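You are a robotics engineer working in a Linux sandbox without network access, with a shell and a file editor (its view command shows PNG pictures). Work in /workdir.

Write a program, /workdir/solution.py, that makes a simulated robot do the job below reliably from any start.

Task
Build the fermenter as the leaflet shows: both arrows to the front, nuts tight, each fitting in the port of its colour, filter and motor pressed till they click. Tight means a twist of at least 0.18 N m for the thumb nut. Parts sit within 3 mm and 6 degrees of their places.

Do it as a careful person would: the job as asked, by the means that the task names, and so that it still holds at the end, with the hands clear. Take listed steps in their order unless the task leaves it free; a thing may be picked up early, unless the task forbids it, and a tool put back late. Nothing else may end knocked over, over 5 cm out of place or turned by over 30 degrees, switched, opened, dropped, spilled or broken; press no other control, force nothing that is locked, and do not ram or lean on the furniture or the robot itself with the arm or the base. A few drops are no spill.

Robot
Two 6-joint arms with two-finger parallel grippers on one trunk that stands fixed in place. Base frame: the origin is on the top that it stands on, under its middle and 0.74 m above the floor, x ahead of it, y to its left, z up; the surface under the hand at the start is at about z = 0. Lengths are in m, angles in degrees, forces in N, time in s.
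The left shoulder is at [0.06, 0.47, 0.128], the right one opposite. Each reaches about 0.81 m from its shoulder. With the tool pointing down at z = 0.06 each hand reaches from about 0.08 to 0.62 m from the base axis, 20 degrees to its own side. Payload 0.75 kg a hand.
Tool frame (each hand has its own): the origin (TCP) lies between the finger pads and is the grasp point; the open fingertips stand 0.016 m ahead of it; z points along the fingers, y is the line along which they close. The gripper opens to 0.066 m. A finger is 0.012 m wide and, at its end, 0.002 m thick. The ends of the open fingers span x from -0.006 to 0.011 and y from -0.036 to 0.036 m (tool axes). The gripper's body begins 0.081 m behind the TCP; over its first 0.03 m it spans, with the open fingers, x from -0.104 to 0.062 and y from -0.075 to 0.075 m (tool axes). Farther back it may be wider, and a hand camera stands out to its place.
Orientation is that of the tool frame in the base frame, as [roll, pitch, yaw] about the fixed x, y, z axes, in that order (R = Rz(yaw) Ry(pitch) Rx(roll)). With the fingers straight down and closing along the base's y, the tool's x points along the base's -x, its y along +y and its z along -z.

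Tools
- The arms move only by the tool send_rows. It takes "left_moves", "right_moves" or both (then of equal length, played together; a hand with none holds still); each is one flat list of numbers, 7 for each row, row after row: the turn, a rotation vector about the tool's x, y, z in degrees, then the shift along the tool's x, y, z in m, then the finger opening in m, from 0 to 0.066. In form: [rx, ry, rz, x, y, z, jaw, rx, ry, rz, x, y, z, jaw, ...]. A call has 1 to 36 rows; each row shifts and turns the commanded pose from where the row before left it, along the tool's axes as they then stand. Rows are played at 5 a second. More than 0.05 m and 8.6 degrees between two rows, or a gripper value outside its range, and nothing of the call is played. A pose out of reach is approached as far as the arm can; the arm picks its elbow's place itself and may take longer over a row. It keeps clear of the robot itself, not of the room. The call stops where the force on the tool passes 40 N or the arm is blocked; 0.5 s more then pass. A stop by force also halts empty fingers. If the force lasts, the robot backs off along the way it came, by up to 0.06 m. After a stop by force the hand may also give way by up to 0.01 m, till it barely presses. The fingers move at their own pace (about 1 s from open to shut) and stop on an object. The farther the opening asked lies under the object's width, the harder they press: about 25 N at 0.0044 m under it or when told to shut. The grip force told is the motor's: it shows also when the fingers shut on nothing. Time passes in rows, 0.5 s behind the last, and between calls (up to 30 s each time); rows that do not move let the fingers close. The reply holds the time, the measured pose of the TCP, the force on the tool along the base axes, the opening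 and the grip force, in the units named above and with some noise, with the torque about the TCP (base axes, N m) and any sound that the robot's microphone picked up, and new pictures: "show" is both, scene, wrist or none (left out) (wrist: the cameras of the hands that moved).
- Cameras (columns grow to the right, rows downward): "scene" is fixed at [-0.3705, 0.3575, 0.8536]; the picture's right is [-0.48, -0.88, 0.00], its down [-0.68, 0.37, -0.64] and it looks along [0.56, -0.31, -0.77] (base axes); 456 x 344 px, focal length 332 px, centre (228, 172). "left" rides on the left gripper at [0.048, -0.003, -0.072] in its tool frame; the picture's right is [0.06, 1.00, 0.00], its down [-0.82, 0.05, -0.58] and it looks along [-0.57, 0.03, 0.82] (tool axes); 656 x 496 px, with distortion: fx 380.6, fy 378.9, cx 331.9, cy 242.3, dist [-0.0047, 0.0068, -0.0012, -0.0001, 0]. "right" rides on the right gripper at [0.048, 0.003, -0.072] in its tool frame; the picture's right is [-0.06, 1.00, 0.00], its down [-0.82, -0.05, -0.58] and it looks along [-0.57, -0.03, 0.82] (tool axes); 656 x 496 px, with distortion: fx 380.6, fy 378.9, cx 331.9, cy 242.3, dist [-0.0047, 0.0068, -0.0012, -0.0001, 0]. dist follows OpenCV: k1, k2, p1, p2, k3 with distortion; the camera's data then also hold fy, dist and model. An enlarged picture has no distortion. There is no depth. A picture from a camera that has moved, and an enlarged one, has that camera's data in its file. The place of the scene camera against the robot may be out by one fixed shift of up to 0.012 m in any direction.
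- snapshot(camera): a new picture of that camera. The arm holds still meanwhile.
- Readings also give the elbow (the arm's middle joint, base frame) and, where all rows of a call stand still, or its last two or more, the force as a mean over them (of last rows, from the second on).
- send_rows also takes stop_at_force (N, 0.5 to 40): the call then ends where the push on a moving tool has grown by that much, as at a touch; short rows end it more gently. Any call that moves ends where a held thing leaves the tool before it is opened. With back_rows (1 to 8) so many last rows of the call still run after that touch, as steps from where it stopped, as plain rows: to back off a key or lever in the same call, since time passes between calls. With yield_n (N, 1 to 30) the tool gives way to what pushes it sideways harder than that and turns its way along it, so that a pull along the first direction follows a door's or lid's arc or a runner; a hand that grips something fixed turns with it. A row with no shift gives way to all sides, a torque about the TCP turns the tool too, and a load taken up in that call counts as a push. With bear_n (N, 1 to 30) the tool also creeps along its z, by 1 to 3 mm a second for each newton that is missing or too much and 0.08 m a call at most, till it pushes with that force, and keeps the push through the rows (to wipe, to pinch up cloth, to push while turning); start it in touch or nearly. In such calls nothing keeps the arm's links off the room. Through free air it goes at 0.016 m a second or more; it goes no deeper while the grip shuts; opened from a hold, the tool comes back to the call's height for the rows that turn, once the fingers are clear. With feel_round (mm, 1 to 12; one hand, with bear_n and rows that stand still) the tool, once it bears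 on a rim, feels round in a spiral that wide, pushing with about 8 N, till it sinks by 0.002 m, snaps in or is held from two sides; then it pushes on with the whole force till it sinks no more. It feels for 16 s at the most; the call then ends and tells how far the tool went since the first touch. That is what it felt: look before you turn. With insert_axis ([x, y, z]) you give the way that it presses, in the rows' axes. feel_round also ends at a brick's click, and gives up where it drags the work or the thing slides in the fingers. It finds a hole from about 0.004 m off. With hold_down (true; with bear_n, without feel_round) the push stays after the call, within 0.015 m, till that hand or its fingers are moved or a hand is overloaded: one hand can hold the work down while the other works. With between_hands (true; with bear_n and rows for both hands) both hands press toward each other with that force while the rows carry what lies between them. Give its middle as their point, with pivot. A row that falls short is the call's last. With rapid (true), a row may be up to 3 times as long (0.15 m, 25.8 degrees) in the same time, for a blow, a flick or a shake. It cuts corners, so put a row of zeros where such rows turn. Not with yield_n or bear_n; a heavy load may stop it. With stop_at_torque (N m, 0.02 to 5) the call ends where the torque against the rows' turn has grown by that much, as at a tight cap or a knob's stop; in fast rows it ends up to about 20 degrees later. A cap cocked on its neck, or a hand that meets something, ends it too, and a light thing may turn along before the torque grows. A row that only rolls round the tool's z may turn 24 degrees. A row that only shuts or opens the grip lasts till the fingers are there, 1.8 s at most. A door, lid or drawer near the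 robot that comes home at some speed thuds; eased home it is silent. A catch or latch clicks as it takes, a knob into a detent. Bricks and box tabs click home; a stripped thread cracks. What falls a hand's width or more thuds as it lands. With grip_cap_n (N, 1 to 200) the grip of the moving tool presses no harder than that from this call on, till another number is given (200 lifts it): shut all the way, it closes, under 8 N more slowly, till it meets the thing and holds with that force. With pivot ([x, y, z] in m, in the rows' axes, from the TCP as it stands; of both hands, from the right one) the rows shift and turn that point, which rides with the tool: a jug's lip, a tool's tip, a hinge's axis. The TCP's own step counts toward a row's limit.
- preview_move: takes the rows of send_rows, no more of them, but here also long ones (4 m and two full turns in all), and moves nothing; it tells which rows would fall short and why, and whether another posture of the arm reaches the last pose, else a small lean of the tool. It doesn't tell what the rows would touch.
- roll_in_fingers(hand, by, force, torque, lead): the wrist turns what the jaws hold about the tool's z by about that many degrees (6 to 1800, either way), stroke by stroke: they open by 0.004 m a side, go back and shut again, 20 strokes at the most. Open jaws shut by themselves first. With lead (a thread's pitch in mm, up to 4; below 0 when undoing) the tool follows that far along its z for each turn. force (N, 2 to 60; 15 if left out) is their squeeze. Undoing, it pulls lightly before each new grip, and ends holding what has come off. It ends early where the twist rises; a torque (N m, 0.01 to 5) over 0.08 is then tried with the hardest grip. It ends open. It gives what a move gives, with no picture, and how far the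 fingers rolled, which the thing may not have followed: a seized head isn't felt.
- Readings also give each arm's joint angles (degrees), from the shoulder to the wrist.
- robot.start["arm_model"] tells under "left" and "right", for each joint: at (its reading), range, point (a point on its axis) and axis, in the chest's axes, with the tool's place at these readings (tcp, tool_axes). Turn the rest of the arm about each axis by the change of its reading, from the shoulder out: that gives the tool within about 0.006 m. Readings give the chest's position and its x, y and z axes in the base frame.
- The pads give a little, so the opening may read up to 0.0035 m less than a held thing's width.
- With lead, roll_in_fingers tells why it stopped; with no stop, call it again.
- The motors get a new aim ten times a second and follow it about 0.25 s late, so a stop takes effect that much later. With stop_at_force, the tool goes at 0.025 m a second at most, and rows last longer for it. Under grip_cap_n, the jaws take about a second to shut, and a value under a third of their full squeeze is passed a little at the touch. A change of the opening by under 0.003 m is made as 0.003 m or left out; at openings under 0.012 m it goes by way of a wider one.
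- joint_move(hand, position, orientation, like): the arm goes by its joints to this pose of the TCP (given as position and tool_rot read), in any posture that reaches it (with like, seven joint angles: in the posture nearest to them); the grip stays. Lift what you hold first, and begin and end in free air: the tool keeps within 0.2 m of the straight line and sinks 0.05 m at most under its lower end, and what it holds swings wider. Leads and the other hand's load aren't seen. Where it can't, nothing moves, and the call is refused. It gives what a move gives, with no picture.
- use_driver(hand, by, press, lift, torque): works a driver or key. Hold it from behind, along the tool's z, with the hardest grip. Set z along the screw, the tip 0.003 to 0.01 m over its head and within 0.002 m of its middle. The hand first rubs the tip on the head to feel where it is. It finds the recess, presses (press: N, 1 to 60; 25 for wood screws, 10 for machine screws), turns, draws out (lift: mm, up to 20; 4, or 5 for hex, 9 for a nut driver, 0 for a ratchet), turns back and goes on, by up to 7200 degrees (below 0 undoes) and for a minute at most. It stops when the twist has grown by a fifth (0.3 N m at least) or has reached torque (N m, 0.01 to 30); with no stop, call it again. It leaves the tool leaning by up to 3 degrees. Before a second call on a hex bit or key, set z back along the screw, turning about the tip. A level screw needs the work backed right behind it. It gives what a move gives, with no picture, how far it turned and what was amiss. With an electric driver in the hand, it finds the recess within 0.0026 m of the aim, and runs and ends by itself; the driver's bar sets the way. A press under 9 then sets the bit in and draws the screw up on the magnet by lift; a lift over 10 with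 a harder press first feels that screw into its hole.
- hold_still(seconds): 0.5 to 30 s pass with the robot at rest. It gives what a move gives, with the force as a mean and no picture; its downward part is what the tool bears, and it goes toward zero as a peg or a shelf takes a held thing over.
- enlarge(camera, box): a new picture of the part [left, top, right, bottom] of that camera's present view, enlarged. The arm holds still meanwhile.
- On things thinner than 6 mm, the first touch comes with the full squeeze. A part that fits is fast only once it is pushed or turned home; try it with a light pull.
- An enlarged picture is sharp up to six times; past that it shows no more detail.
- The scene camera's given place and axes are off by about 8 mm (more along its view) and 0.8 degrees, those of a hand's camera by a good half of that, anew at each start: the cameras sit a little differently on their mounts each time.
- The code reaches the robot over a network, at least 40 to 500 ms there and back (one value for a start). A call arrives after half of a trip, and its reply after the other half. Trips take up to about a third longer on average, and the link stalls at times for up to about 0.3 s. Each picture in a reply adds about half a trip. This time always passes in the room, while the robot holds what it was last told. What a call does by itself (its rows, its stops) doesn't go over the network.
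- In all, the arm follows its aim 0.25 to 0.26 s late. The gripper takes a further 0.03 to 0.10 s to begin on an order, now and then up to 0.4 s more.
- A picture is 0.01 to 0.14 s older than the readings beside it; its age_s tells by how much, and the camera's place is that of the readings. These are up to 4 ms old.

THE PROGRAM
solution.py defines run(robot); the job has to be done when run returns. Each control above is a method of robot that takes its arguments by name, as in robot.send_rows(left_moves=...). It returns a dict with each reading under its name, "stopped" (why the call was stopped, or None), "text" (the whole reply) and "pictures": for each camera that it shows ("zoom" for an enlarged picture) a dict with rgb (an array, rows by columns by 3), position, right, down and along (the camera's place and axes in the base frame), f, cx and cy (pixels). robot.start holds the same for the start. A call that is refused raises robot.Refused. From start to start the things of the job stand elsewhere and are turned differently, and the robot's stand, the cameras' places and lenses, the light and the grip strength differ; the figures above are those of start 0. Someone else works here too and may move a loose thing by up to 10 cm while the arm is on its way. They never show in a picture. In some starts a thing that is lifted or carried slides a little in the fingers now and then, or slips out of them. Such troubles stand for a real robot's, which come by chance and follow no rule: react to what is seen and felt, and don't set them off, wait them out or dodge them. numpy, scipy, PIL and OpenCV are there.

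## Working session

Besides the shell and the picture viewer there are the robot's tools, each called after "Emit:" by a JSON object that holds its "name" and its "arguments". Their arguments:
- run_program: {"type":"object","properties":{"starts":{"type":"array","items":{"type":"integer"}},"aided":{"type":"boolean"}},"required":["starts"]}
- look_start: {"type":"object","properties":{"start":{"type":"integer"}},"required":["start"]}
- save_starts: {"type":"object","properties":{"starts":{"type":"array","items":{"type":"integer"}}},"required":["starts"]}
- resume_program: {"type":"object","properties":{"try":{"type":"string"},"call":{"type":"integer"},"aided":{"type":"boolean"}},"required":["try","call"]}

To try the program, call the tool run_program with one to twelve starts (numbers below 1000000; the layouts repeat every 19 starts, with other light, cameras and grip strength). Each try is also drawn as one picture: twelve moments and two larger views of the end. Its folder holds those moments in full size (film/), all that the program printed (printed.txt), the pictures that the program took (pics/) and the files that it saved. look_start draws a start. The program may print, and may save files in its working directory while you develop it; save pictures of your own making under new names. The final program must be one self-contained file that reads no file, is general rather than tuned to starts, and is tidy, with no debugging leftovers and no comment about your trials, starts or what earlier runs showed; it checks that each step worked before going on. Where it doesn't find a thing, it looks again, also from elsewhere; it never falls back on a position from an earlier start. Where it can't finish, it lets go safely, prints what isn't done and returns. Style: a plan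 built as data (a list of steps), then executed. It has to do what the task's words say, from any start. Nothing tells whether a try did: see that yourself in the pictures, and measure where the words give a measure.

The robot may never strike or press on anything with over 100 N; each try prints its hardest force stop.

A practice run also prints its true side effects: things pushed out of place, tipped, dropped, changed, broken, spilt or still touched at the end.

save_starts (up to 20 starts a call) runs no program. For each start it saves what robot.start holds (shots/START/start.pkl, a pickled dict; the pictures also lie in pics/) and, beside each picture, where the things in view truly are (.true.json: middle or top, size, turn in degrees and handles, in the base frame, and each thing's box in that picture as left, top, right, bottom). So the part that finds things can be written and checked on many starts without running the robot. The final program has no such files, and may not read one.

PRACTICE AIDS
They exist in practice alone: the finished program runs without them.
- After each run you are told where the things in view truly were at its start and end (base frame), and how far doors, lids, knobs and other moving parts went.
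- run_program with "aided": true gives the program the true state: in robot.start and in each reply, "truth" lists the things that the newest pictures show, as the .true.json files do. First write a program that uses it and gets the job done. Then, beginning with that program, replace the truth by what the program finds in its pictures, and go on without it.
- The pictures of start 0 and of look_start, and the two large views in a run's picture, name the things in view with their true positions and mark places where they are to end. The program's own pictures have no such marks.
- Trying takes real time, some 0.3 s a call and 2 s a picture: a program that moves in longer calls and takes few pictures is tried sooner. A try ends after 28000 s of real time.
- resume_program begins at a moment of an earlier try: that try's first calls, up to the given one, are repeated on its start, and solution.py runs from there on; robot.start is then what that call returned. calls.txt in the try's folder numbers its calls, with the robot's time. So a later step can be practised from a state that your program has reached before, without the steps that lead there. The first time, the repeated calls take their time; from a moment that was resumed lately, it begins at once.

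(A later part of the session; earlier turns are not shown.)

```bash
cd /workdir && sed -n 1420,1843p solution.py
```

```text
    def grip_costs(self, arm, part, T, rise, play):
        """The strain of each grip on a part at T, with so much play between the open fingers."""
        grips, hand = part.grips().reshape(-1, 4, 4), hand_balls(2 * part.radius + play)
        own = hand[:, :3] @ np.swapaxes(grips[:, :3, :3], 1, 2) + grips[:, None, :3, 3]
        cost = np.where((part.bulk.distance(own) - hand[:, 3]).min(1) > 0.001, 20 * (T @ grips)[:, 2, 1] ** 2, np.inf)
        for poses, share in ((T @ grips, 1), (T @ grips @ part.short(), 0.5), (shift(z=rise) @ T @ grips, 0.5)):
            able = np.isfinite(cost)
            if able.any():
                cost[able] += share * self.strain(arm, poses[able], hand, [part])
        return cost.reshape(len(TILTS), len(SPINS))

    def rests(self, part):
        """Seats in which a part can be left for a while: its slot in the holder, and free places on the table."""
        seats, keyed = [], part.name == "plate"
        if part.name in SLOTS and not part.lost:
            seats.append(Seat("holder", shift(*SLOTS[part.name], HOLDER_TOP), (max(-part.tip, 0.009),), watched=True))
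        attitudes = [pose(rz(yaw)) @ rest for rest in part.attitudes if not 0.2 < abs(rest[2, 2]) < 1
                     for yaw in range(0, 360, 45 if keyed or rest[2, 2] < 1 else 360)]
        spots = np.mgrid[0.04:0.33:0.02, -0.5:0.51:0.02, 0:1].reshape(3, -1).T
        room = np.minimum(self.room(spots + 0.01 * Z, [part]), 0.13)
        for arm in self.arms:
            spot = spots[np.argmax(room - 0.3 * np.abs(norm(spots - arm.shoulder, axis=1) - 0.35))]
            seats += [Seat("", shift(*spot) @ attitude, keyed=keyed) for attitude in attitudes]
        return seats

    def best_way(self, part, seat):
        """The arm, grip and stop of a part's first move; it is laid down and taken anew where one grip won't do."""
        for stops in ([seat], [*self.rests(part), seat]):
            take = [self.grip_costs(arm, part, part.T, 0.04 - part.tip * part.T[2, 2], 0.016) for arm in self.arms]
            costs = np.array([take] + [[self.grip_costs(arm, part, self.seat_pose(stop, stop.proud), stop.over(),
                                                        0.008 if stop is seat else 0.016) for arm in self.arms]
                                       for stop in stops])
            costs[-1] = 1.5 * costs[-1] + (TILTS[:, None] / 15) ** 2
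            shared = costs if seat.keyed else costs.min(-1, keepdims=True)
            moves = (shared[:, None] + shared).min((2, 3, 4)) + REGRIP
            total = moves[0, 1:] + shortest_path(moves, indices=len(stops))[1:]
            if total.min() < 3 * REGRIP:
                break
        if np.isinf(total.min()):
            raise Trouble(f"no grip suits the {part.name}")
        side, tilt, spin = np.unravel_index(np.argmin(costs[0] + shared[1 + np.argmin(total)]), costs[0].shape)
        return self.arms[side], part.grips()[tilt, spin], stops[np.argmin(total)]

    # Taking

    def sight(self, arm, part):
        """Measures a loose part from close by."""
        view = self.look(arm)
        self.check(view, self.things["holder"] if part in self.stock else part, 0.005)
        if part in self.stock:
            fit = self.fit(view, part, [part.T], 0.001)
            if fit.good():
                self.note(view, part, fit)

    def pick(self, arm, part, take):
        self.park(self.partner(arm))
        arm.jaw = OPEN
        short = part.short()
        looks = np.array([shift(z=up) @ part.T @ take @ shift(0.015, 0, -back)
                          for back, up in ((0.075, 0), (0.055, 0), (0.04, 0.03), (0, 0.07))])
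        fine = np.isfinite(self.strain(arm, looks, hand_balls(OPEN), least=0.005))
        self.travel(arm, looks[fine][0] if fine.any() else part.T @ take @ short)
        self.sight(arm, part)
        arm.line(part.T @ take @ short)
        self.sight(arm, part)
        arm.jaw = 2 * part.radius + 0.016
        arm.settle(part.T @ take @ short, PAD, 0.0015)
        arm.line(part.T @ take, 0.006)
        arm.settle(part.T @ take, PAD)
        arm.grip(0, grip_cap_n=200)
        if abs(arm.width + 0.001 - 2 * part.radius) > 0.004:
            part.lost = True
            raise Trouble(f"the fingers missed the {part.name}")
        rise = 0.04 - part.tip * part.T[2, 2]
        arm.part, arm.held, part.T = part, inv(arm.tool()) @ part.T, None
        self.restock([other for other in self.stock if other is not part])
        arm.move(rise * Z, 0.008)

    # Putting

    def post_watcher(self, arm, part, seat, poses):
        """Sends the other hand to where it sees a part in its seat, clear of the given poses of this one."""
        other, postures = self.partner(arm), [arm.q, *arm.model.joints(np.array(poses))]
        T = self.watchpoint(other, self.seat_pose(seat, max(part.hold, 0.04))[:3, 3], poses[0][:3, 1], postures)
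        if T is not None:
            other.jaw = OPEN
            self.travel(other, T)

    def side_view(self, arm, seat, height):
        """The other hand's picture of a seat and of so much above it, placed by the host in it."""
        host, middle = self.things[seat.host], self.seat_pose(seat, (height - seat.T[2, 3]) / 2)[:3, 3]
        view = self.look(self.partner(arm), middle, 0.085)
        fit = self.fit(view, host, [host.T], 0.0015, 0.3, 0.0015, 0.1)
        if fit.good(0.4, 60):
            view.place = host.T @ inv(fit.T)
        elif fit.refuted():
            self.check(view, host, 0.002)
        return view

    def fit_in_hand(self, view, arm):
        """Finds how the part sits between the pads, where it may have slid, swung or turned."""
        part, pads, held = arm.part, inv(view.place) @ arm.tool() @ shift(*PAD), shift(*-PAD) @ arm.held
        reach = min(0.008 * view.K[0, 0] / norm(pads[:3, 3]), 40)
        doubt = carry(pads, SLIDE) + carry(pads @ held, spread(3 * Z, 0))
        yaws = range(-18, 19, 6) if part.name == "plate" else [0]
        swung = [pads @ pose(ry(angle)) @ held @ pose(rz(yaw)) for angle in range(-21, 22, 3) for yaw in yaws]
        slid = [swung @ shift(z=-way) for way in np.arange(0, part.top - part.hold + 0.004, 0.008)]
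        self.screen(view, part)
        fit = match(view, part.shape, [pads @ held], doubt, reach)
        other = max((match(view, part.shape, guesses, doubt, 0.7 * reach) for guesses in slid), key=Fit.merit)
        fit = other if other.merit() > 1.3 * fit.merit() else fit
        if fit.good() or fit.good(0.75, 10):
            arm.held = shift(*PAD) @ inv(pads) @ fit.T
        return fit

    def measure(self, arm, seat, from_side):
        """Finds the host under the hand, and the part in it."""
        views, held = [self.look(arm)], arm.held
        if seat.host:
            self.check(views[0], self.things[seat.host], 0.001)
        if seat.watched:
            views.insert(0 if from_side else 1, self.side_view(arm, seat, seat.over() + arm.part.hold))
        fits = [self.fit_in_hand(view, arm) for view in views if arm.held is held]
        if seat.host and arm.held is held and fits[0].refuted():
            arm.part.lost = True
            raise Trouble(f"the {arm.part.name} has turned in the fingers")

    def lower(self, arm, goal, mouths, proud):
        """Lowers the part through each mouth till it rests; tells whether it got there."""
        T, tip = goal @ inv(arm.held), apply(arm.held, arm.part.tip * Z)

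        def height():
            return -arm.miss(T, tip)[2]

        def sinks_under(limit, aim):
            for _ in range(2):
                if height() > limit:
                    arm.move(arm.miss(T, tip) + aim * Z, 0.003, free=False)
            return height() <= limit

        for mouth in mouths:
            arm.line(shift(z=min(mouth + 0.012, height())) @ T, 0.006)
            arm.settle(shift(z=mouth + 0.005) @ T, tip, 0.0005)
            if not sinks_under(max(mouth - 0.005, (mouth + proud) / 2), mouth - 0.008):
                return False
            if norm(arm.miss(T, tip)[:2]) > 0.0035:
                return False
        if height() > proud + 0.012:
            arm.line(shift(z=proud + 0.002) @ T, 0.008, free=False)
        sinks_under(proud + 0.0015, proud - 0.002)
        for force in (5, 8, 10, 12, 14):
            arm.press(force, tip)
            if height() < proud + 0.0025:
                return True
        return False

    def insert(self, arm, seat):
        poses = [self.seat_pose(seat, height) @ inv(arm.held) for height in (seat.over(), 0)]
        self.park(self.partner(arm))
        self.travel(arm, poses[0])
        if seat.watched:
            self.post_watcher(arm, arm.part, seat, poses)
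        for k in range(10):
            self.measure(arm, seat, from_side=k % 2 or not seat.keyed)
            spiral = shift(*rz(137 * k) @ X * 0.0005 * np.sqrt(k))
            with suppress(Blocked):
                if self.lower(arm, spiral @ self.seat_pose(seat), seat.mouths, seat.proud) or not seat.host:
                    return
            arm.line(self.seat_pose(seat, seat.over()) @ inv(arm.held), 0.008)
        raise Trouble(f"the {arm.part.name} does not go into its seat")

    def release(self, arm):
        part = arm.part
        arm.relax()
        arm.part, part.T = None, part.levelled(arm.tool() @ arm.held)
        arm.grip(2 * part.radius + 0.009)
        arm.move((part.top - part.hold + 0.035) * Z, 0.008)
        arm.grip(OPEN)

    def put(self, arm, seats):
        """Leaves the part in that one of some seats, and turned that way, which suits the arm best."""
        part, choices, hand = arm.part, [], hand_balls(2 * arm.part.radius + 0.008)
        for seat in seats:
            helds = np.array([arm.held @ pose(rz(spin)) for spin in ([0] if seat.keyed else SPINS)])
            cost = sum(self.strain(arm, self.seat_pose(seat, height) @ inv(helds), hand, [part], least=-0.002)
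                       for height in (seat.proud, seat.over()))
            cost += 20 * (self.seat_pose(seat) @ inv(helds))[:, 2, 1] ** 2
            choices.append((cost.min(), seat, helds[np.argmin(cost)]))
        cost, seat, arm.held = min(choices, key=lambda choice: choice[0])
        if np.isinf(cost):
            raise Trouble(f"the {arm.side} arm cannot put the {part.name} down")
        arm.heard = ""
        self.insert(arm, seat)
        self.release(arm)
        if seat.host:
            self.confirm(arm, part, seat, seat.proud)

    def seat_views(self, arm, part, seat):
        """Pictures of a seat: from the side, from where the hand is, then from elsewhere."""
        if seat.watched:
            yield self.side_view(arm, seat, part.top)
        used = []
        while len(used) < 3:
            if used:
                self.park(self.partner(arm))
                self.travel(arm, self.viewpoint(arm, self.seat_pose(seat, part.hold)[:3, 3], 0.2, used))
            used.append(arm.tool())
            view = self.look(arm)
            self.check(view, self.things[seat.host], 0.001)
            yield view

    def confirm(self, arm, part, seat, height):
        """Sees that a part stands in its seat, and no more than so high over it."""
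        for view in self.seat_views(arm, part, seat):
            part.T = self.seat_pose(seat, height)
            fit = self.fit(view, part, [part.T], 0.001, 1, 0.003, 1)
            if fit.good(0.55) or fit.good(0.75, 14):
                break
        else:
            part.lost, self.built = True, [other for other in self.built if other is not part]
            raise Trouble(f"the {part.name} is not in its seat")
        if fit.good(0.7) and (view.place @ fit.T - part.T)[2, 3] > 0.003:
            part.T = part.levelled(view.place @ fit.T)
            raise Trouble(f"the {part.name} stands too high")

    def place(self, part, seat):
        """Brings a part into its seat, unless it is there."""
        if part in self.built:
            return
        for _ in range(5):
            arm, take, stop = self.best_way(part, seat)
            self.pick(arm, part, take)
            self.put(arm, [stop])
            if stop is seat:
                part.clicked = "snap" in arm.heard
                self.built.append(part)
                return
        raise Trouble(f"the {part.name} gets no nearer to its seat")

    # Making fast

    def upright_poses(self, arm, point, on_tool):
        """Poses with the fingers straight down and on_tool at a point, for each roll of the wrist."""
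        T = pose(rz(heading(point - arm.shoulder)) @ ry(180), point)
        return np.array([T @ pose(rz(roll)) @ shift(*-on_tool) for roll in range(-150, 151, 10)])

    def best_stroke(self, nut, point):
        """The arm, first pose and angle of the longest clear turn of the wrist about a nut."""
        strokes = []
        for arm in self.arms:
            poses = self.upright_poses(arm, point, PAD)
            cost = np.r_[self.strain(arm, poses, hand_balls(0.038), [nut], least=0.003), np.inf]
            for first in np.flatnonzero(np.isfinite(cost)):
                count = np.argmin(np.isfinite(cost[first:]))
                strokes.append((count - 4 * cost[first:first + count].mean(), arm, poses[first], 10 * (count - 1)))
        if not strokes:
            raise Trouble(f"no hand gets at the {nut.name}")
        return max(strokes, key=lambda stroke: stroke[0])[1:]

    def wring(self, arm):
        """Turns on in small steps till the nut is well tight or the fingers slip; gives the greatest twist."""
        start, twists, greatest = arm.tool()[:3, 3], [0, 0], 0
        while len(twists) < 20 and np.mean(twists[-2:]) < WELL_TIGHT:
            arm.roll(3)
            twists.append(-arm.torque @ forward(arm.shoulder, arm.q)[:3, 2])
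            greatest = max(greatest, np.mean(twists[-2:]))
            if norm(arm.tool()[:3, 3] - start) > 0.0025 or greatest > max(TIGHT, twists[-1] + 0.09):
                break
        return greatest

    def tighten(self, nut, seat):
        """Runs a nut down with a light grip, then tightens it with a hard one."""
        self.place(nut, seat)
        arm, T, angle = self.best_stroke(nut, self.seat_pose(seat, nut.hold - 0.001)[:3, 3])
        self.park(self.partner(arm))
        arm.jaw = OPEN
        self.travel(arm, shift(z=0.035) @ T @ pose(rz(angle / 2)))
        self.check(self.look(arm), self.things[seat.host], 0.001)
        T = shift(*(self.seat_pose(seat)[:3, 3] - apply(T, PAD))[:2]) @ T
        arm.roll(-angle / 2)
        arm.jaw, snug, tight, twists = 0.038, False, False, [0]
        for _ in range(10 + int(2500 / angle)):
            grip = T @ shift(-0.0015, 0, 0.001) if snug else T
            arm.line(grip, 0.006)
            arm.settle(grip, PAD, 0.001)
            arm.grip(0, grip_cap_n=200 if snug else 15)
            if arm.width < 1.7 * nut.radius:
                break
            if snug:
                twists.append(self.wring(arm))
                snug = twists[-1] > 0.1 or max(twists) > 0.18
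                tight = twists[-1] > WELL_TIGHT or sum(twist > TIGHT for twist in twists) > 2
            else:
                snug = arm.roll(angle, stop_at_torque=0.09)["stopped"] or norm(arm.miss(T, PAD)) > 0.006
            arm.relax()
            arm.grip(0.038, grip_cap_n=200)
            if tight:
                break
            arm.settle(shift(*arm.miss(T, PAD)) @ arm.tool(), PAD, 0.0025)
            arm.roll(arm.model.joints(T)[5] - arm.q[5])
        arm.move(0.04 * Z, 0.008)
        arm.grip(OPEN)
        self.confirm(arm, nut, seat, 0 if tight else seat.proud)
        if not tight:
            raise Trouble(f"the {nut.name} does not get tight")

    def click(self, part, seat):
        """Presses on a part's top with the fingertips, harder and harder, till it clicks."""
        self.place(part, seat)
        if part.clicked:
            return
        face, width = (FILTER_TOP, 0.014) if part.name == "filter" else (MOTOR_TOP, 0.021)
        point, choices = self.seat_pose(seat, seat.proud + face)[:3, 3], []
        for arm in self.arms:
            poses = self.upright_poses(arm, point, FINGERTIP)
            cost = sum(self.strain(arm, shift(z=z) @ poses, hand_balls(width), [part]) for z in (-0.003, 0.03))
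            choices.append((cost.min(), arm, poses[np.argmin(cost)]))
        _, arm, T = min(choices, key=lambda choice: choice[0])
        self.park(self.partner(arm))
        arm.jaw, arm.heard = width, ""
        self.travel(arm, shift(z=0.03) @ T)
        self.post_watcher(arm, part, seat, [T])
        arm.settle(shift(z=0.016) @ T, FINGERTIP)
        arm.line(T, 0.005, free=False)
        for force in range(6, 39, 4):
            if arm.press(force, FINGERTIP)["stopped"] or "snap" in arm.heard:
                break
        arm.press(0, FINGERTIP)
        arm.move(0.045 * Z, 0.008)
        arm.grip(OPEN)
        part.clicked = "snap" in arm.heard
        self.confirm(arm, part, seat, 0 if part.clicked else seat.proud)
        if not part.clicked:
            raise Trouble(f"the {part.name} did not click")

    def free_hands(self):
        """Lays down what the hands hold, and lifts them clear."""
        for arm in self.arms:
            if arm.part:
                self.put(arm, self.rests(arm.part))
            elif arm.tool()[2, 3] < 0.25:
                arm.grip(arm.width + 0.012, grip_cap_n=200)
                with suppress(Trouble):
                    arm.move(0.05 * Z, 0.008)

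    def recover(self):
        self.free_hands()
        for thing in self.things.values():
            if thing.lost and thing.T is not None:
                self.find(thing)

    def stand_back(self):
        self.free_hands()
        for arm in self.arms:
            self.park(arm)

    def let_go(self):
        """Lets down whatever a hand still holds till it touches, leaves it there and stands back."""
        for arm in self.arms:
            before = np.inf
            while arm.part and arm.tool()[2, 3] < before - 0.003:
                before = arm.tool()[2, 3]
                arm.move(-0.008 * Z, free=False)
            if arm.part:
                self.release(arm)
        self.stand_back()


# ------------------------------------------------------------------ the plan

SEATS = {
    "shaft": Seat("stand", shift(z=VESSEL_FLOOR), (RIM - VESSEL_FLOOR,), watched=True),
    "plate": Seat("stand", shift(z=RIM), (VESSEL_FLOOR + SHAFT_TOP - RIM, STUD_TOP - RIM), keyed=True, watched=True),
    **{nut: Seat("plate", shift(x, 0, PLATE_TOP), (STUD_TOP - RIM - PLATE_TOP,), proud=0.006)
       for nut, x in zip(NUTS, (-STUD_OUT, STUD_OUT))},
    **{name: Seat("plate", shift(*PORTS[COLOURS[name]], PLATE_TOP), (length,), watched=True)
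       for name, (length, _) in RODS.items()},
    "filter": Seat("plate", shift(*PORTS["green"], PLATE_TOP + CAP_TOP), (0.010,), proud=0.002, watched=True),
    "motor": Seat("plate", shift(z=BOSS_TOP - 0.010), (0.048, 0.010), proud=0.002, watched=True),
}

PLAN = [
    ("survey", None),
    ("place", "shaft"),
    ("place", "plate"),
    ("place", "first nut"),
    ("tighten", "first nut"),
    ("place", "second nut"),
    ("tighten", "second nut"),
    ("place", "red"),
    ("place", "blue"),
    ("place", "yellow"),
    ("place", "green"),
    ("place", "condenser"),
    ("place", "filter"),
    ("click", "filter"),
    ("place", "motor"),
    ("click", "motor"),
    ("stand_back", None),
]


def perform(builder, skill, name):
    """Tries one step of the plan until it has worked, a few times at most."""
    for attempt in range(5):
        try:
            if attempt:
                builder.recover()
            getattr(builder, skill)(*((builder.things[name], SEATS[name]) if name else ()))
            return True
        except (Trouble, builder.robot.Refused) as trouble:
            print(f"{skill} {name or ''}: {trouble}")
    return False


def run(robot):
    builder = Builder(robot)
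    for index, step in enumerate(PLAN):
        if not perform(builder, *step):
            if not perform(builder, "stand_back", None):
                perform(builder, "let_go", None)
            print("Not done:", ", ".join(f"{skill} {name}" for skill, name in PLAN[index:] if name))
            return
    print("The fermenter is built.")
```

Emit:
{"name": "run_program", "arguments": {"starts": [150,151,152,153,154,155,156,157,158,159,160,161]}}

```text
start 150: the program ran to its end; ended at 1304 s after 623 calls; force stops 0; side effects: none; picture: runs/043_start150/film.png
truly, at the start (base frame, m): stirrer shaft middle [0.229, 0.133, 0.073], turned -84.0 degrees; head plate middle [0.025, 0.225, 0.017], turned -136.0 degrees; acidity probe middle [0.372, -0.279, 0.082], turned -81.0 degrees; oxygen probe middle [0.363, -0.224, 0.082], turned -81.0 degrees; temperature probe middle [0.308, -0.233, 0.084], turned -81.0 degrees; air pipe middle [0.299, -0.179, 0.079], turned -81.0 degrees; condenser middle [0.354, -0.17, 0.131], turned -81.0 degrees; thumb nut middle [0.18, 0.275, 0.009], turned 91.0 degrees; thumb nut middle [0.261, 0.239, 0.009], turned 140.0 degrees; air filter middle [0.316, -0.288, 0.122], turned 99.0 degrees; stirrer motor middle [0.033, -0.251, 0.018], turned 29.0 degrees; probe holder middle [0.335, -0.229, 0.057], turned -81.0 degrees; reagent jar cap middle [0.548, 0.56, 0.098], turned -75.0 degrees; reagent jar middle [0.548, 0.56, 0.052], turned -75.0 degrees; leaflet middle [0.473, 0.201, 0.133], turned -85.0 degrees; fermenter stand middle [0.168, -0.05, 0.079], turned -90.0 degrees
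truly, at the end (base frame, m): stirrer shaft middle [0.169, -0.049, 0.109], turned -94.0 degrees; head plate middle [0.168, -0.05, 0.155], turned -91.0 degrees; acidity probe middle [0.14, -0.03, 0.124], turned 20.0 degrees; oxygen probe middle [0.14, -0.071, 0.124], turned -91.0 degrees; temperature probe middle [0.179, -0.083, 0.126], turned -11.0 degrees; air pipe middle [0.179, -0.018, 0.121], turned -61.0 degrees; condenser middle [0.202, -0.052, 0.173], turned -81.0 degrees; thumb nut middle [0.168, -0.128, 0.155], turned -146.0 degrees; thumb nut middle [0.168, 0.028, 0.154], turned 51.0 degrees; air filter middle [0.179, -0.018, 0.194], turned 178.0 degrees; stirrer motor middle [0.168, -0.05, 0.204], turned 78.0 degrees; probe holder middle [0.335, -0.229, 0.057], turned -81.0 degrees; reagent jar cap middle [0.548, 0.56, 0.098], turned -75.0 degrees; reagent jar middle [0.548, 0.56, 0.052], turned -75.0 degrees; leaflet middle [0.473, 0.201, 0.133], turned -85.0 degrees
place first nut: the first nut is not where it was
The fermenter is built.

start 151: the program ran to its end; ended at 1355 s after 603 calls; force stops 0; side effects: none; picture: runs/043_start151/film.png
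truly, at the start (base frame, m): stirrer shaft middle [0.237, 0.17, 0.073], turned -19.0 degrees; head plate middle [0.007, 0.201, 0.017], turned -75.0 degrees; acidity probe middle [0.337, -0.366, 0.082], turned -55.0 degrees; oxygen probe middle [0.305, -0.321, 0.082], turned -55.0 degrees; temperature probe middle [0.259, -0.353, 0.084], turned -55.0 degrees; air pipe middle [0.227, -0.308, 0.079], turned -55.0 degrees; condenser middle [0.273, -0.276, 0.131], turned -55.0 degrees; thumb nut middle [0.153, 0.299, 0.009], turned 162.0 degrees; thumb nut middle [0.242, 0.286, 0.009], turned -148.0 degrees; air filter middle [0.291, -0.398, 0.122], turned 125.0 degrees; stirrer motor middle [0.006, -0.214, 0.018], turned -126.0 degrees; probe holder middle [0.282, -0.337, 0.057], turned -55.0 degrees; leaflet middle [0.435, 0.264, 0.133], turned -89.0 degrees; reagent jar cap middle [0.548, 0.56, 0.098], turned -75.0 degrees; reagent jar middle [0.548, 0.56, 0.052], turned -75.0 degrees; fermenter stand middle [0.168, -0.05, 0.079], turned -90.0 degrees
truly, at the end (base frame, m): stirrer shaft middle [0.168, -0.05, 0.109], turned -43.0 degrees; head plate middle [0.168, -0.049, 0.155], turned -90.0 degrees; acidity probe middle [0.14, -0.028, 0.124], turned 51.0 degrees; oxygen probe middle [0.14, -0.069, 0.124], turned 21.0 degrees; temperature probe middle [0.178, -0.081, 0.126], turned 30.0 degrees; air pipe middle [0.178, -0.017, 0.121], turned -40.0 degrees; condenser middle [0.202, -0.049, 0.173], turned -11.0 degrees; thumb nut middle [0.168, 0.028, 0.154], turned 70.0 degrees; thumb nut middle [0.168, -0.128, 0.155], turned 72.0 degrees; air filter middle [0.178, -0.017, 0.194], turned -149.0 degrees; stirrer motor middle [0.168, -0.049, 0.204], turned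 83.0 degrees; probe holder middle [0.282, -0.337, 0.057], turned -55.0 degrees; leaflet middle [0.435, 0.264, 0.133], turned -89.0 degrees
place motor: the motor slipped from the fingers
The fermenter is built.

start 152: the program ran to its end; ended at 1173 s after 556 calls; force stops 0; side effects: none; picture: runs/043_start152/film.png
truly, at the start (base frame, m): stirrer shaft middle [0.391, -0.1, 0.073], turned -80.0 degrees; head plate middle [0.039, 0.275, 0.017], turned -65.0 degrees; acidity probe middle [0.261, -0.352, 0.082], turned -69.0 degrees; oxygen probe middle [0.241, -0.3, 0.082], turned -69.0 degrees; temperature probe middle [0.189, -0.32, 0.084], turned -69.0 degrees; air pipe middle [0.169, -0.269, 0.079], turned -69.0 degrees; condenser middle [0.221, -0.249, 0.131], turned -69.0 degrees; thumb nut middle [0.211, 0.233, 0.009], turned 49.0 degrees; thumb nut middle [0.175, 0.289, 0.009], turned -161.0 degrees; air filter middle [0.209, -0.372, 0.122], turned 111.0 degrees; stirrer motor middle [0.003, -0.227, 0.018], turned 164.0 degrees; reagent jar cap middle [0.548, 0.56, 0.098], turned -75.0 degrees; reagent jar middle [0.548, 0.56, 0.052], turned -75.0 degrees; leaflet middle [0.464, 0.237, 0.133], turned -76.0 degrees; probe holder middle [0.215, -0.31, 0.057], turned -69.0 degrees; glass slide carton middle [0.548, -0.63, 0.014], turned -83.0 degrees
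truly, at the end (base frame, m): stirrer shaft middle [0.169, -0.049, 0.109], turned -50.0 degrees; head plate middle [0.169, -0.048, 0.155], turned -89.0 degrees; acidity probe middle [0.14, -0.028, 0.124], turned 31.0 degrees; oxygen probe middle [0.142, -0.069, 0.124], turned -89.0 degrees; temperature probe middle [0.179, -0.081, 0.126], turned 1.0 degrees; air pipe middle [0.178, -0.015, 0.121], turned -59.0 degrees; condenser middle [0.203, -0.048, 0.173], turned -40.0 degrees; thumb nut middle [0.168, 0.029, 0.154], turned -35.0 degrees; thumb nut middle [0.169, -0.127, 0.155], turned 27.0 degrees; air filter middle [0.178, -0.015, 0.194], turned -170.0 degrees; stirrer motor middle [0.169, -0.048, 0.204], turned 90.0 degrees; probe holder middle [0.215, -0.311, 0.057], turned -69.0 degrees; reagent jar cap middle [0.548, 0.56, 0.098], turned -75.0 degrees; leaflet middle [0.464, 0.237, 0.133], turned -76.0 degrees; reagent jar middle [0.548, 0.56, 0.052], turned -75.0 degrees
The fermenter is built.

start 153: the program ran to its end; ended at 1312 s after 646 calls; force stops 0; side effects: none; picture: runs/043_start153/film.png
truly, at the start (base frame, m): stirrer shaft middle [0.278, 0.176, 0.073], turned -12.0 degrees; head plate middle [0.06, 0.198, 0.017], turned 100.0 degrees; acidity probe middle [0.247, -0.389, 0.082], turned -84.0 degrees; oxygen probe middle [0.241, -0.335, 0.082], turned -84.0 degrees; temperature probe middle [0.186, -0.341, 0.084], turned -84.0 degrees; air pipe middle [0.18, -0.286, 0.079], turned -84.0 degrees; condenser middle [0.235, -0.28, 0.131], turned -84.0 degrees; thumb nut middle [0.15, 0.347, 0.009], turned -88.0 degrees; thumb nut middle [0.18, 0.295, 0.009], turned 129.0 degrees; air filter middle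 [0.192, -0.395, 0.122], turned 96.0 degrees; stirrer motor middle [0.035, -0.254, 0.018], turned 71.0 degrees; probe holder middle [0.214, -0.338, 0.057], turned -84.0 degrees; reagent jar cap middle [0.548, 0.56, 0.098], turned -75.0 degrees; reagent jar middle [0.548, 0.56, 0.052], turned -75.0 degrees; fermenter stand middle [0.168, -0.05, 0.079], turned -90.0 degrees; leaflet middle [0.491, 0.164, 0.133], turned -85.0 degrees
truly, at the end (base frame, m): stirrer shaft middle [0.167, -0.049, 0.109], turned -32.0 degrees; head plate middle [0.168, -0.049, 0.155], turned -90.0 degrees; acidity probe middle [0.14, -0.028, 0.124], turned 20.0 degrees; oxygen probe middle [0.14, -0.07, 0.124], turned -90.0 degrees; temperature probe middle [0.177, -0.082, 0.126], turned -10.0 degrees; air pipe middle [0.178, -0.018, 0.121], turned -61.0 degrees; condenser middle [0.201, -0.05, 0.173], turned -50.0 degrees; thumb nut middle [0.168, -0.128, 0.155], turned 129.0 degrees; thumb nut middle [0.168, 0.028, 0.154], turned 45.0 degrees; air filter middle [0.178, -0.018, 0.194], turned 180.0 degrees; stirrer motor middle [0.168, -0.049, 0.204], turned 79.0 degrees; probe holder middle [0.214, -0.338, 0.057], turned -84.0 degrees; reagent jar middle [0.548, 0.56, 0.052], turned -75.0 degrees
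place second nut: the second nut is not where it was
The fermenter is built.

start 154: the program ran to its end; ended at 1274 s after 608 calls; force stops 0; side effects: none; picture: runs/043_start154/film.png
truly, at the start (base frame, m): stirrer shaft middle [0.214, 0.162, 0.073], turned 39.0 degrees; head plate middle [0.012, 0.25, 0.017], turned -62.0 degrees; acidity probe middle [0.29, -0.343, 0.082], turned -79.0 degrees; oxygen probe middle [0.28, -0.289, 0.082], turned -79.0 degrees; temperature probe middle [0.225, -0.3, 0.084], turned -79.0 degrees; air pipe middle [0.215, -0.245, 0.079], turned -79.0 degrees; condenser middle [0.27, -0.235, 0.131], turned -79.0 degrees; thumb nut middle [0.16, 0.282, 0.009], turned -53.0 degrees; thumb nut middle [0.218, 0.264, 0.009], turned 89.0 degrees; air filter middle [0.235, -0.354, 0.122], turned 101.0 degrees; stirrer motor middle [0.02, -0.248, 0.018], turned 19.0 degrees; probe holder middle [0.252, -0.294, 0.057], turned -79.0 degrees; reagent jar cap middle [0.548, 0.56, 0.098], turned -75.0 degrees; reagent jar middle [0.548, 0.56, 0.052], turned -75.0 degrees; fermenter stand middle [0.168, -0.05, 0.079], turned -90.0 degrees; leaflet middle [0.505, 0.167, 0.133], turned -90.0 degrees
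truly, at the end (base frame, m): stirrer shaft middle [0.169, -0.05, 0.109], turned 19.0 degrees; head plate middle [0.167, -0.05, 0.155], turned -90.0 degrees; acidity probe middle [0.139, -0.03, 0.124], turned 20.0 degrees; oxygen probe middle [0.139, -0.07, 0.124], turned -90.0 degrees; temperature probe middle [0.178, -0.083, 0.126], turned -10.0 degrees; air pipe middle [0.178, -0.017, 0.121], turned -54.0 degrees; condenser middle [0.201, -0.049, 0.173], turned -40.0 degrees; thumb nut middle [0.168, -0.128, 0.155], turned 166.0 degrees; thumb nut middle [0.168, 0.028, 0.154], turned -10.0 degrees; air filter middle [0.178, -0.017, 0.194], turned 175.0 degrees; stirrer motor middle [0.167, -0.05, 0.204], turned 9.0 degrees; probe holder middle [0.252, -0.294, 0.057], turned -79.0 degrees; reagent jar cap middle [0.548, 0.56, 0.098], turned -75.0 degrees; reagent jar middle [0.548, 0.56, 0.052], turned -75.0 degrees
The fermenter is built.

start 155: the program ran to its end; ended at 1181 s after 584 calls; force stops 0; side effects: none; picture: runs/043_start155/film.png
truly, at the start (base frame, m): stirrer shaft middle [0.319, 0.0, 0.073], turned 88.0 degrees; head plate middle [0.035, 0.268, 0.017], turned 136.0 degrees; acidity probe middle [0.257, -0.327, 0.082], turned -89.0 degrees; oxygen probe middle [0.256, -0.272, 0.082], turned -89.0 degrees; temperature probe middle [0.2, -0.273, 0.084], turned -89.0 degrees; air pipe middle [0.199, -0.218, 0.079], turned -89.0 degrees; condenser middle [0.255, -0.217, 0.131], turned -89.0 degrees; thumb nut middle [0.279, 0.19, 0.009], turned 96.0 degrees; thumb nut middle [0.234, 0.25, 0.009], turned 66.0 degrees; air filter middle [0.201, -0.328, 0.122], turned 91.0 degrees; stirrer motor middle [0.095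, -0.195, 0.018], turned 20.0 degrees; reagent jar cap middle [0.548, 0.56, 0.098], turned -75.0 degrees; reagent jar middle [0.548, 0.56, 0.052], turned -75.0 degrees; probe holder middle [0.228, -0.273, 0.057], turned -89.0 degrees; leaflet middle [0.502, 0.177, 0.133], turned -88.0 degrees; glass slide carton middle [0.548, -0.63, 0.014], turned -83.0 degrees
truly, at the end (base frame, m): stirrer shaft middle [0.168, -0.05, 0.109], turned 108.0 degrees; head plate middle [0.167, -0.051, 0.155], turned -90.0 degrees; acidity probe middle [0.139, -0.032, 0.124], turned 1.0 degrees; oxygen probe middle [0.139, -0.071, 0.124], turned -89.0 degrees; temperature probe middle [0.177, -0.084, 0.126], turned -30.0 degrees; air pipe middle [0.177, -0.018, 0.121], turned -61.0 degrees; condenser middle [0.201, -0.05, 0.173], turned -50.0 degrees; thumb nut middle [0.168, 0.028, 0.154], turned 22.0 degrees; thumb nut middle [0.168, -0.128, 0.155], turned -106.0 degrees; air filter middle [0.177, -0.018, 0.194], turned 149.0 degrees; stirrer motor middle [0.167, -0.051, 0.204], turned -8.0 degrees; probe holder middle [0.228, -0.273, 0.057], turned -89.0 degrees; reagent jar cap middle [0.548, 0.56, 0.098], turned -75.0 degrees; reagent jar middle [0.548, 0.56, 0.052], turned -75.0 degrees; leaflet middle [0.502, 0.177, 0.133], turned -88.0 degrees
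The fermenter is built.

start 156: the program ran to its end; ended at 1178 s after 558 calls; force stops 0; side effects: none; picture: runs/043_start156/film.png
truly, at the start (base frame, m): stirrer shaft middle [0.235, 0.379, 0.073], turned -152.0 degrees; head plate middle [0.075, 0.161, 0.017], turned 173.0 degrees; acidity probe middle [0.21, -0.364, 0.082], turned -126.0 degrees; oxygen probe middle [0.243, -0.32, 0.082], turned -126.0 degrees; temperature probe middle [0.197, -0.287, 0.084], turned -126.0 degrees; air pipe middle [0.23, -0.243, 0.079], turned -126.0 degrees; condenser middle [0.275, -0.275, 0.131], turned -126.0 degrees; thumb nut middle [0.091, 0.279, 0.009], turned 98.0 degrees; thumb nut middle [0.218, 0.209, 0.009], turned 161.0 degrees; air filter middle [0.165, -0.332, 0.122], turned 54.0 degrees; stirrer motor middle [0.009, -0.178, 0.018], turned 41.0 degrees; probe holder middle [0.22, -0.304, 0.057], turned -126.0 degrees; reagent jar cap middle [0.548, 0.56, 0.098], turned -75.0 degrees; reagent jar middle [0.548, 0.56, 0.052], turned -75.0 degrees; fermenter stand middle [0.168, -0.05, 0.079], turned -90.0 degrees; leaflet middle [0.458, 0.154, 0.133], turned -104.0 degrees
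truly, at the end (base frame, m): stirrer shaft middle [0.168, -0.049, 0.109], turned 158.0 degrees; head plate middle [0.168, -0.049, 0.155], turned -91.0 degrees; acidity probe middle [0.14, -0.03, 0.124], turned -31.0 degrees; oxygen probe middle [0.14, -0.069, 0.124], turned -101.0 degrees; temperature probe middle [0.178, -0.081, 0.126], turned -61.0 degrees; air pipe middle [0.178, -0.018, 0.121], turned -71.0 degrees; condenser middle [0.201, -0.05, 0.173], turned -81.0 degrees; thumb nut middle [0.168, -0.128, 0.155], turned -110.0 degrees; thumb nut middle [0.168, 0.028, 0.154], turned 82.0 degrees; air filter middle [0.178, -0.018, 0.194], turned 108.0 degrees; stirrer motor middle [0.168, -0.049, 0.204], turned 19.0 degrees; probe holder middle [0.22, -0.304, 0.057], turned -126.0 degrees; reagent jar cap middle [0.548, 0.56, 0.098], turned -75.0 degrees; reagent jar middle [0.548, 0.56, 0.052], turned -75.0 degrees; leaflet middle [0.458, 0.154, 0.133], turned -104.0 degrees
The fermenter is built.

start 157: the program ran to its end; ended at 1246 s after 708 calls; force stops 0; side effects: none; picture: runs/043_start157/film.png
truly, at the start (base frame, m): stirrer shaft middle [0.19, 0.284, 0.073], turned -65.0 degrees; head plate middle [0.018, 0.277, 0.017], turned -114.0 degrees; acidity probe middle [0.332, -0.281, 0.082], turned -72.0 degrees; oxygen probe middle [0.314, -0.229, 0.082], turned -72.0 degrees; temperature probe middle [0.261, -0.247, 0.084], turned -72.0 degrees; air pipe middle [0.244, -0.195, 0.079], turned -72.0 degrees; condenser middle [0.297, -0.177, 0.131], turned -72.0 degrees; thumb nut middle [0.184, 0.4, 0.009], turned 147.0 degrees; thumb nut middle [0.24, 0.378, 0.009], turned 77.0 degrees; air filter middle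 [0.279, -0.299, 0.122], turned 108.0 degrees; stirrer motor middle [0.096, -0.184, 0.018], turned 106.0 degrees; probe holder middle [0.288, -0.238, 0.057], turned -72.0 degrees; fermenter stand middle [0.168, 0.05, 0.079], turned -90.0 degrees; leaflet middle [0.452, 0.331, 0.133], turned -76.0 degrees
truly, at the end (base frame, m): stirrer shaft middle [0.167, 0.05, 0.109], turned -95.0 degrees; head plate middle [0.167, 0.051, 0.155], turned -90.0 degrees; acidity probe middle [0.139, 0.071, 0.124], turned -74.0 degrees; oxygen probe middle [0.139, 0.031, 0.124], turned -50.0 degrees; temperature probe middle [0.177, 0.018, 0.126], turned -23.0 degrees; air pipe middle [0.177, 0.083, 0.121], turned 69.0 degrees; condenser middle [0.201, 0.052, 0.173], turned -40.0 degrees; thumb nut middle [0.168, 0.128, 0.154], turned 31.0 degrees; thumb nut middle [0.168, -0.028, 0.155], turned 5.0 degrees; air filter middle [0.177, 0.083, 0.194], turned -180.0 degrees; stirrer motor middle [0.167, 0.051, 0.204], turned -61.0 degrees; leaflet middle [0.452, 0.331, 0.133], turned -76.0 degrees; probe holder middle [0.288, -0.238, 0.057], turned -72.0 degrees; glass slide carton middle [0.548, -0.53, 0.014], turned -83.0 degrees
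The fermenter is built.

start 158: the program ran to its end; ended at 1345 s after 606 calls; force stops 0; side effects: none; picture: runs/043_start158/film.png
truly, at the start (base frame, m): stirrer shaft middle [0.232, 0.174, 0.073], turned 70.0 degrees; head plate middle [0.046, 0.16, 0.017], turned 17.0 degrees; acidity probe middle [0.25, -0.354, 0.082], turned -119.0 degrees; oxygen probe middle [0.277, -0.306, 0.082], turned -119.0 degrees; temperature probe middle [0.228, -0.279, 0.084], turned -119.0 degrees; air pipe middle [0.255, -0.231, 0.079], turned -119.0 degrees; condenser middle [0.304, -0.258, 0.131], turned -119.0 degrees; thumb nut middle [0.177, 0.303, 0.009], turned 84.0 degrees; thumb nut middle [0.229, 0.34, 0.009], turned -70.0 degrees; air filter middle [0.201, -0.327, 0.122], turned 61.0 degrees; stirrer motor middle [0.002, -0.207, 0.018], turned 169.0 degrees; probe holder middle [0.252, -0.293, 0.057], turned -119.0 degrees; reagent jar cap middle [0.548, 0.56, 0.098], turned -75.0 degrees; reagent jar middle [0.548, 0.56, 0.052], turned -75.0 degrees; leaflet middle [0.479, 0.138, 0.133], turned -83.0 degrees
truly, at the end (base frame, m): stirrer shaft middle [0.167, -0.05, 0.109], turned 50.0 degrees; head plate middle [0.168, -0.051, 0.155], turned -90.0 degrees; acidity probe middle [0.141, -0.03, 0.124], turned -19.0 degrees; oxygen probe middle [0.14, -0.07, 0.124], turned -100.0 degrees; temperature probe middle [0.179, -0.084, 0.126], turned -60.0 degrees; air pipe middle [0.178, -0.018, 0.121], turned -69.0 degrees; condenser middle [0.202, -0.051, 0.173], turned -80.0 degrees; thumb nut middle [0.168, 0.028, 0.154], turned 7.0 degrees; thumb nut middle [0.168, -0.128, 0.155], turned 55.0 degrees; air filter middle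 [0.178, -0.018, 0.194], turned 120.0 degrees; stirrer motor middle [0.168, -0.051, 0.204], turned 90.0 degrees; probe holder middle [0.252, -0.293, 0.057], turned -119.0 degrees; reagent jar middle [0.548, 0.56, 0.052], turned -75.0 degrees
The fermenter is built.

start 159: the program ran to its end; ended at 1334 s after 704 calls; force stops 0; side effects: none; picture: runs/043_start159/film.png
truly, at the start (base frame, m): stirrer shaft middle [0.327, -0.113, 0.073], turned -101.0 degrees; head plate middle [0.163, 0.149, 0.017], turned 3.0 degrees; acidity probe middle [0.265, -0.37, 0.082], turned -114.0 degrees; oxygen probe middle [0.287, -0.32, 0.082], turned -114.0 degrees; temperature probe middle [0.236, -0.297, 0.084], turned -114.0 degrees; air pipe middle [0.258, -0.247, 0.079], turned -114.0 degrees; condenser middle [0.309, -0.269, 0.131], turned -114.0 degrees; thumb nut middle [0.182, 0.303, 0.009], turned 40.0 degrees; thumb nut middle [0.234, 0.348, 0.009], turned -93.0 degrees; air filter middle [0.213, -0.347, 0.122], turned 66.0 degrees; stirrer motor middle [0.075, -0.282, 0.018], turned -161.0 degrees; reagent jar cap middle [0.548, 0.56, 0.098], turned -75.0 degrees; probe holder middle [0.261, -0.308, 0.057], turned -114.0 degrees; reagent jar middle [0.548, 0.56, 0.052], turned -75.0 degrees; leaflet middle [0.463, 0.222, 0.133], turned -95.0 degrees; glass slide carton middle [0.548, -0.63, 0.014], turned -83.0 degrees
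truly, at the end (base frame, m): stirrer shaft middle [0.167, -0.05, 0.109], turned -78.0 degrees; head plate middle [0.168, -0.05, 0.155], turned -90.0 degrees; acidity probe middle [0.14, -0.031, 0.124], turned -10.0 degrees; oxygen probe middle [0.141, -0.071, 0.124], turned -89.0 degrees; temperature probe middle [0.179, -0.082, 0.126], turned -50.0 degrees; air pipe middle [0.179, -0.017, 0.121], turned -69.0 degrees; condenser middle [0.202, -0.049, 0.173], turned -69.0 degrees; thumb nut middle [0.168, 0.028, 0.154], turned 26.0 degrees; thumb nut middle [0.168, -0.128, 0.155], turned 72.0 degrees; air filter middle [0.179, -0.017, 0.194], turned 141.0 degrees; stirrer motor middle [0.168, -0.05, 0.204], turned -174.0 degrees; probe holder middle [0.261, -0.308, 0.057], turned -114.0 degrees; reagent jar cap middle [0.548, 0.56, 0.098], turned -75.0 degrees; leaflet middle [0.463, 0.222, 0.133], turned -95.0 degrees; reagent jar middle [0.548, 0.56, 0.052], turned -75.0 degrees
place plate: the plate is not where it was
place first nut: the first nut slipped from the fingers
place first nut: the fingers missed the first nut
place first nut: the first nut is not in its seat
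place motor: the motor slipped from the fingers
The fermenter is built.

start 160: the program ran to its end; ended at 1451 s after 706 calls; force stops 0; side effects: none; picture: runs/043_start160/film.png
truly, at the start (base frame, m): stirrer shaft middle [0.178, 0.243, 0.073], turned 91.0 degrees; head plate middle [0.017, 0.275, 0.017], turned 98.0 degrees; acidity probe middle [0.281, -0.235, 0.082], turned -73.0 degrees; oxygen probe middle [0.264, -0.182, 0.082], turned -73.0 degrees; temperature probe middle [0.211, -0.199, 0.084], turned -73.0 degrees; air pipe middle [0.194, -0.147, 0.079], turned -73.0 degrees; condenser middle [0.248, -0.13, 0.131], turned -73.0 degrees; thumb nut middle [0.257, 0.323, 0.009], turned 74.0 degrees; thumb nut middle [0.212, 0.407, 0.009], turned -64.0 degrees; air filter middle [0.227, -0.252, 0.122], turned 107.0 degrees; stirrer motor middle [0.078, -0.283, 0.018], turned -113.0 degrees; probe holder middle [0.237, -0.191, 0.057], turned -73.0 degrees; fermenter stand middle [0.168, 0.05, 0.079], turned -90.0 degrees; leaflet middle [0.405, 0.369, 0.133], turned -88.0 degrees
truly, at the end (base frame, m): stirrer shaft middle [0.168, 0.05, 0.109], turned 69.0 degrees; head plate middle [0.169, 0.05, 0.155], turned -90.0 degrees; acidity probe middle [0.142, 0.07, 0.124], turned 10.0 degrees; oxygen probe middle [0.14, 0.029, 0.124], turned -57.0 degrees; temperature probe middle [0.18, 0.018, 0.126], turned -30.0 degrees; air pipe middle [0.179, 0.082, 0.121], turned -82.0 degrees; condenser middle [0.202, 0.049, 0.173], turned -59.0 degrees; thumb nut middle [0.168, 0.128, 0.154], turned -19.0 degrees; thumb nut middle [0.168, -0.028, 0.155], turned -120.0 degrees; air filter middle [0.179, 0.082, 0.194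], turned 167.0 degrees; stirrer motor middle [0.169, 0.05, 0.204], turned -29.0 degrees; leaflet middle [0.405, 0.369, 0.133], turned -88.0 degrees; probe holder middle [0.237, -0.191, 0.057], turned -73.0 degrees; glass slide carton middle [0.548, -0.53, 0.014], turned -83.0 degrees
The fermenter is built.

start 161: the program ran to its end; ended at 1220 s after 667 calls; force stops 0; side effects: none; picture: runs/043_start161/film.png
truly, at the start (base frame, m): stirrer shaft middle [0.178, 0.176, 0.073], turned -61.0 degrees; head plate middle [0.019, 0.228, 0.017], turned 85.0 degrees; acidity probe middle [0.304, -0.403, 0.082], turned -78.0 degrees; oxygen probe middle [0.292, -0.349, 0.082], turned -78.0 degrees; temperature probe middle [0.238, -0.361, 0.084], turned -78.0 degrees; air pipe middle [0.226, -0.307, 0.079], turned -78.0 degrees; condenser middle [0.281, -0.296, 0.131], turned -78.0 degrees; thumb nut middle [0.29, 0.165, 0.009], turned 100.0 degrees; thumb nut middle [0.21, 0.317, 0.009], turned 117.0 degrees; air filter middle [0.249, -0.415, 0.122], turned 102.0 degrees; stirrer motor middle [0.085, -0.265, 0.018], turned -136.0 degrees; reagent jar cap middle [0.548, 0.56, 0.098], turned -75.0 degrees; probe holder middle [0.265, -0.355, 0.057], turned -78.0 degrees; reagent jar middle [0.548, 0.56, 0.052], turned -75.0 degrees; leaflet middle [0.501, 0.212, 0.133], turned -94.0 degrees; glass slide carton middle [0.548, -0.63, 0.014], turned -83.0 degrees
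truly, at the end (base frame, m): stirrer shaft middle [0.168, -0.05, 0.109], turned -71.0 degrees; head plate middle [0.167, -0.049, 0.155], turned -90.0 degrees; acidity probe middle [0.139, -0.03, 0.124], turned 40.0 degrees; oxygen probe middle [0.139, -0.069, 0.124], turned -90.0 degrees; temperature probe middle [0.177, -0.082, 0.126], turned 11.0 degrees; air pipe middle [0.177, -0.018, 0.121], turned -52.0 degrees; condenser middle [0.201, -0.05, 0.173], turned -41.0 degrees; thumb nut middle [0.168, 0.028, 0.154], turned 8.0 degrees; thumb nut middle [0.168, -0.128, 0.155], turned -63.0 degrees; air filter middle [0.177, -0.018, 0.194], turned -153.0 degrees; stirrer motor middle [0.167, -0.049, 0.204], turned 88.0 degrees; probe holder middle [0.265, -0.355, 0.057], turned -78.0 degrees; reagent jar cap middle [0.548, 0.56, 0.098], turned -75.0 degrees; reagent jar middle [0.548, 0.56, 0.052], turned -75.0 degrees; leaflet middle [0.501, 0.212, 0.133], turned -94.0 degrees
place first nut: the first nut is not where it was
The fermenter is built.
```

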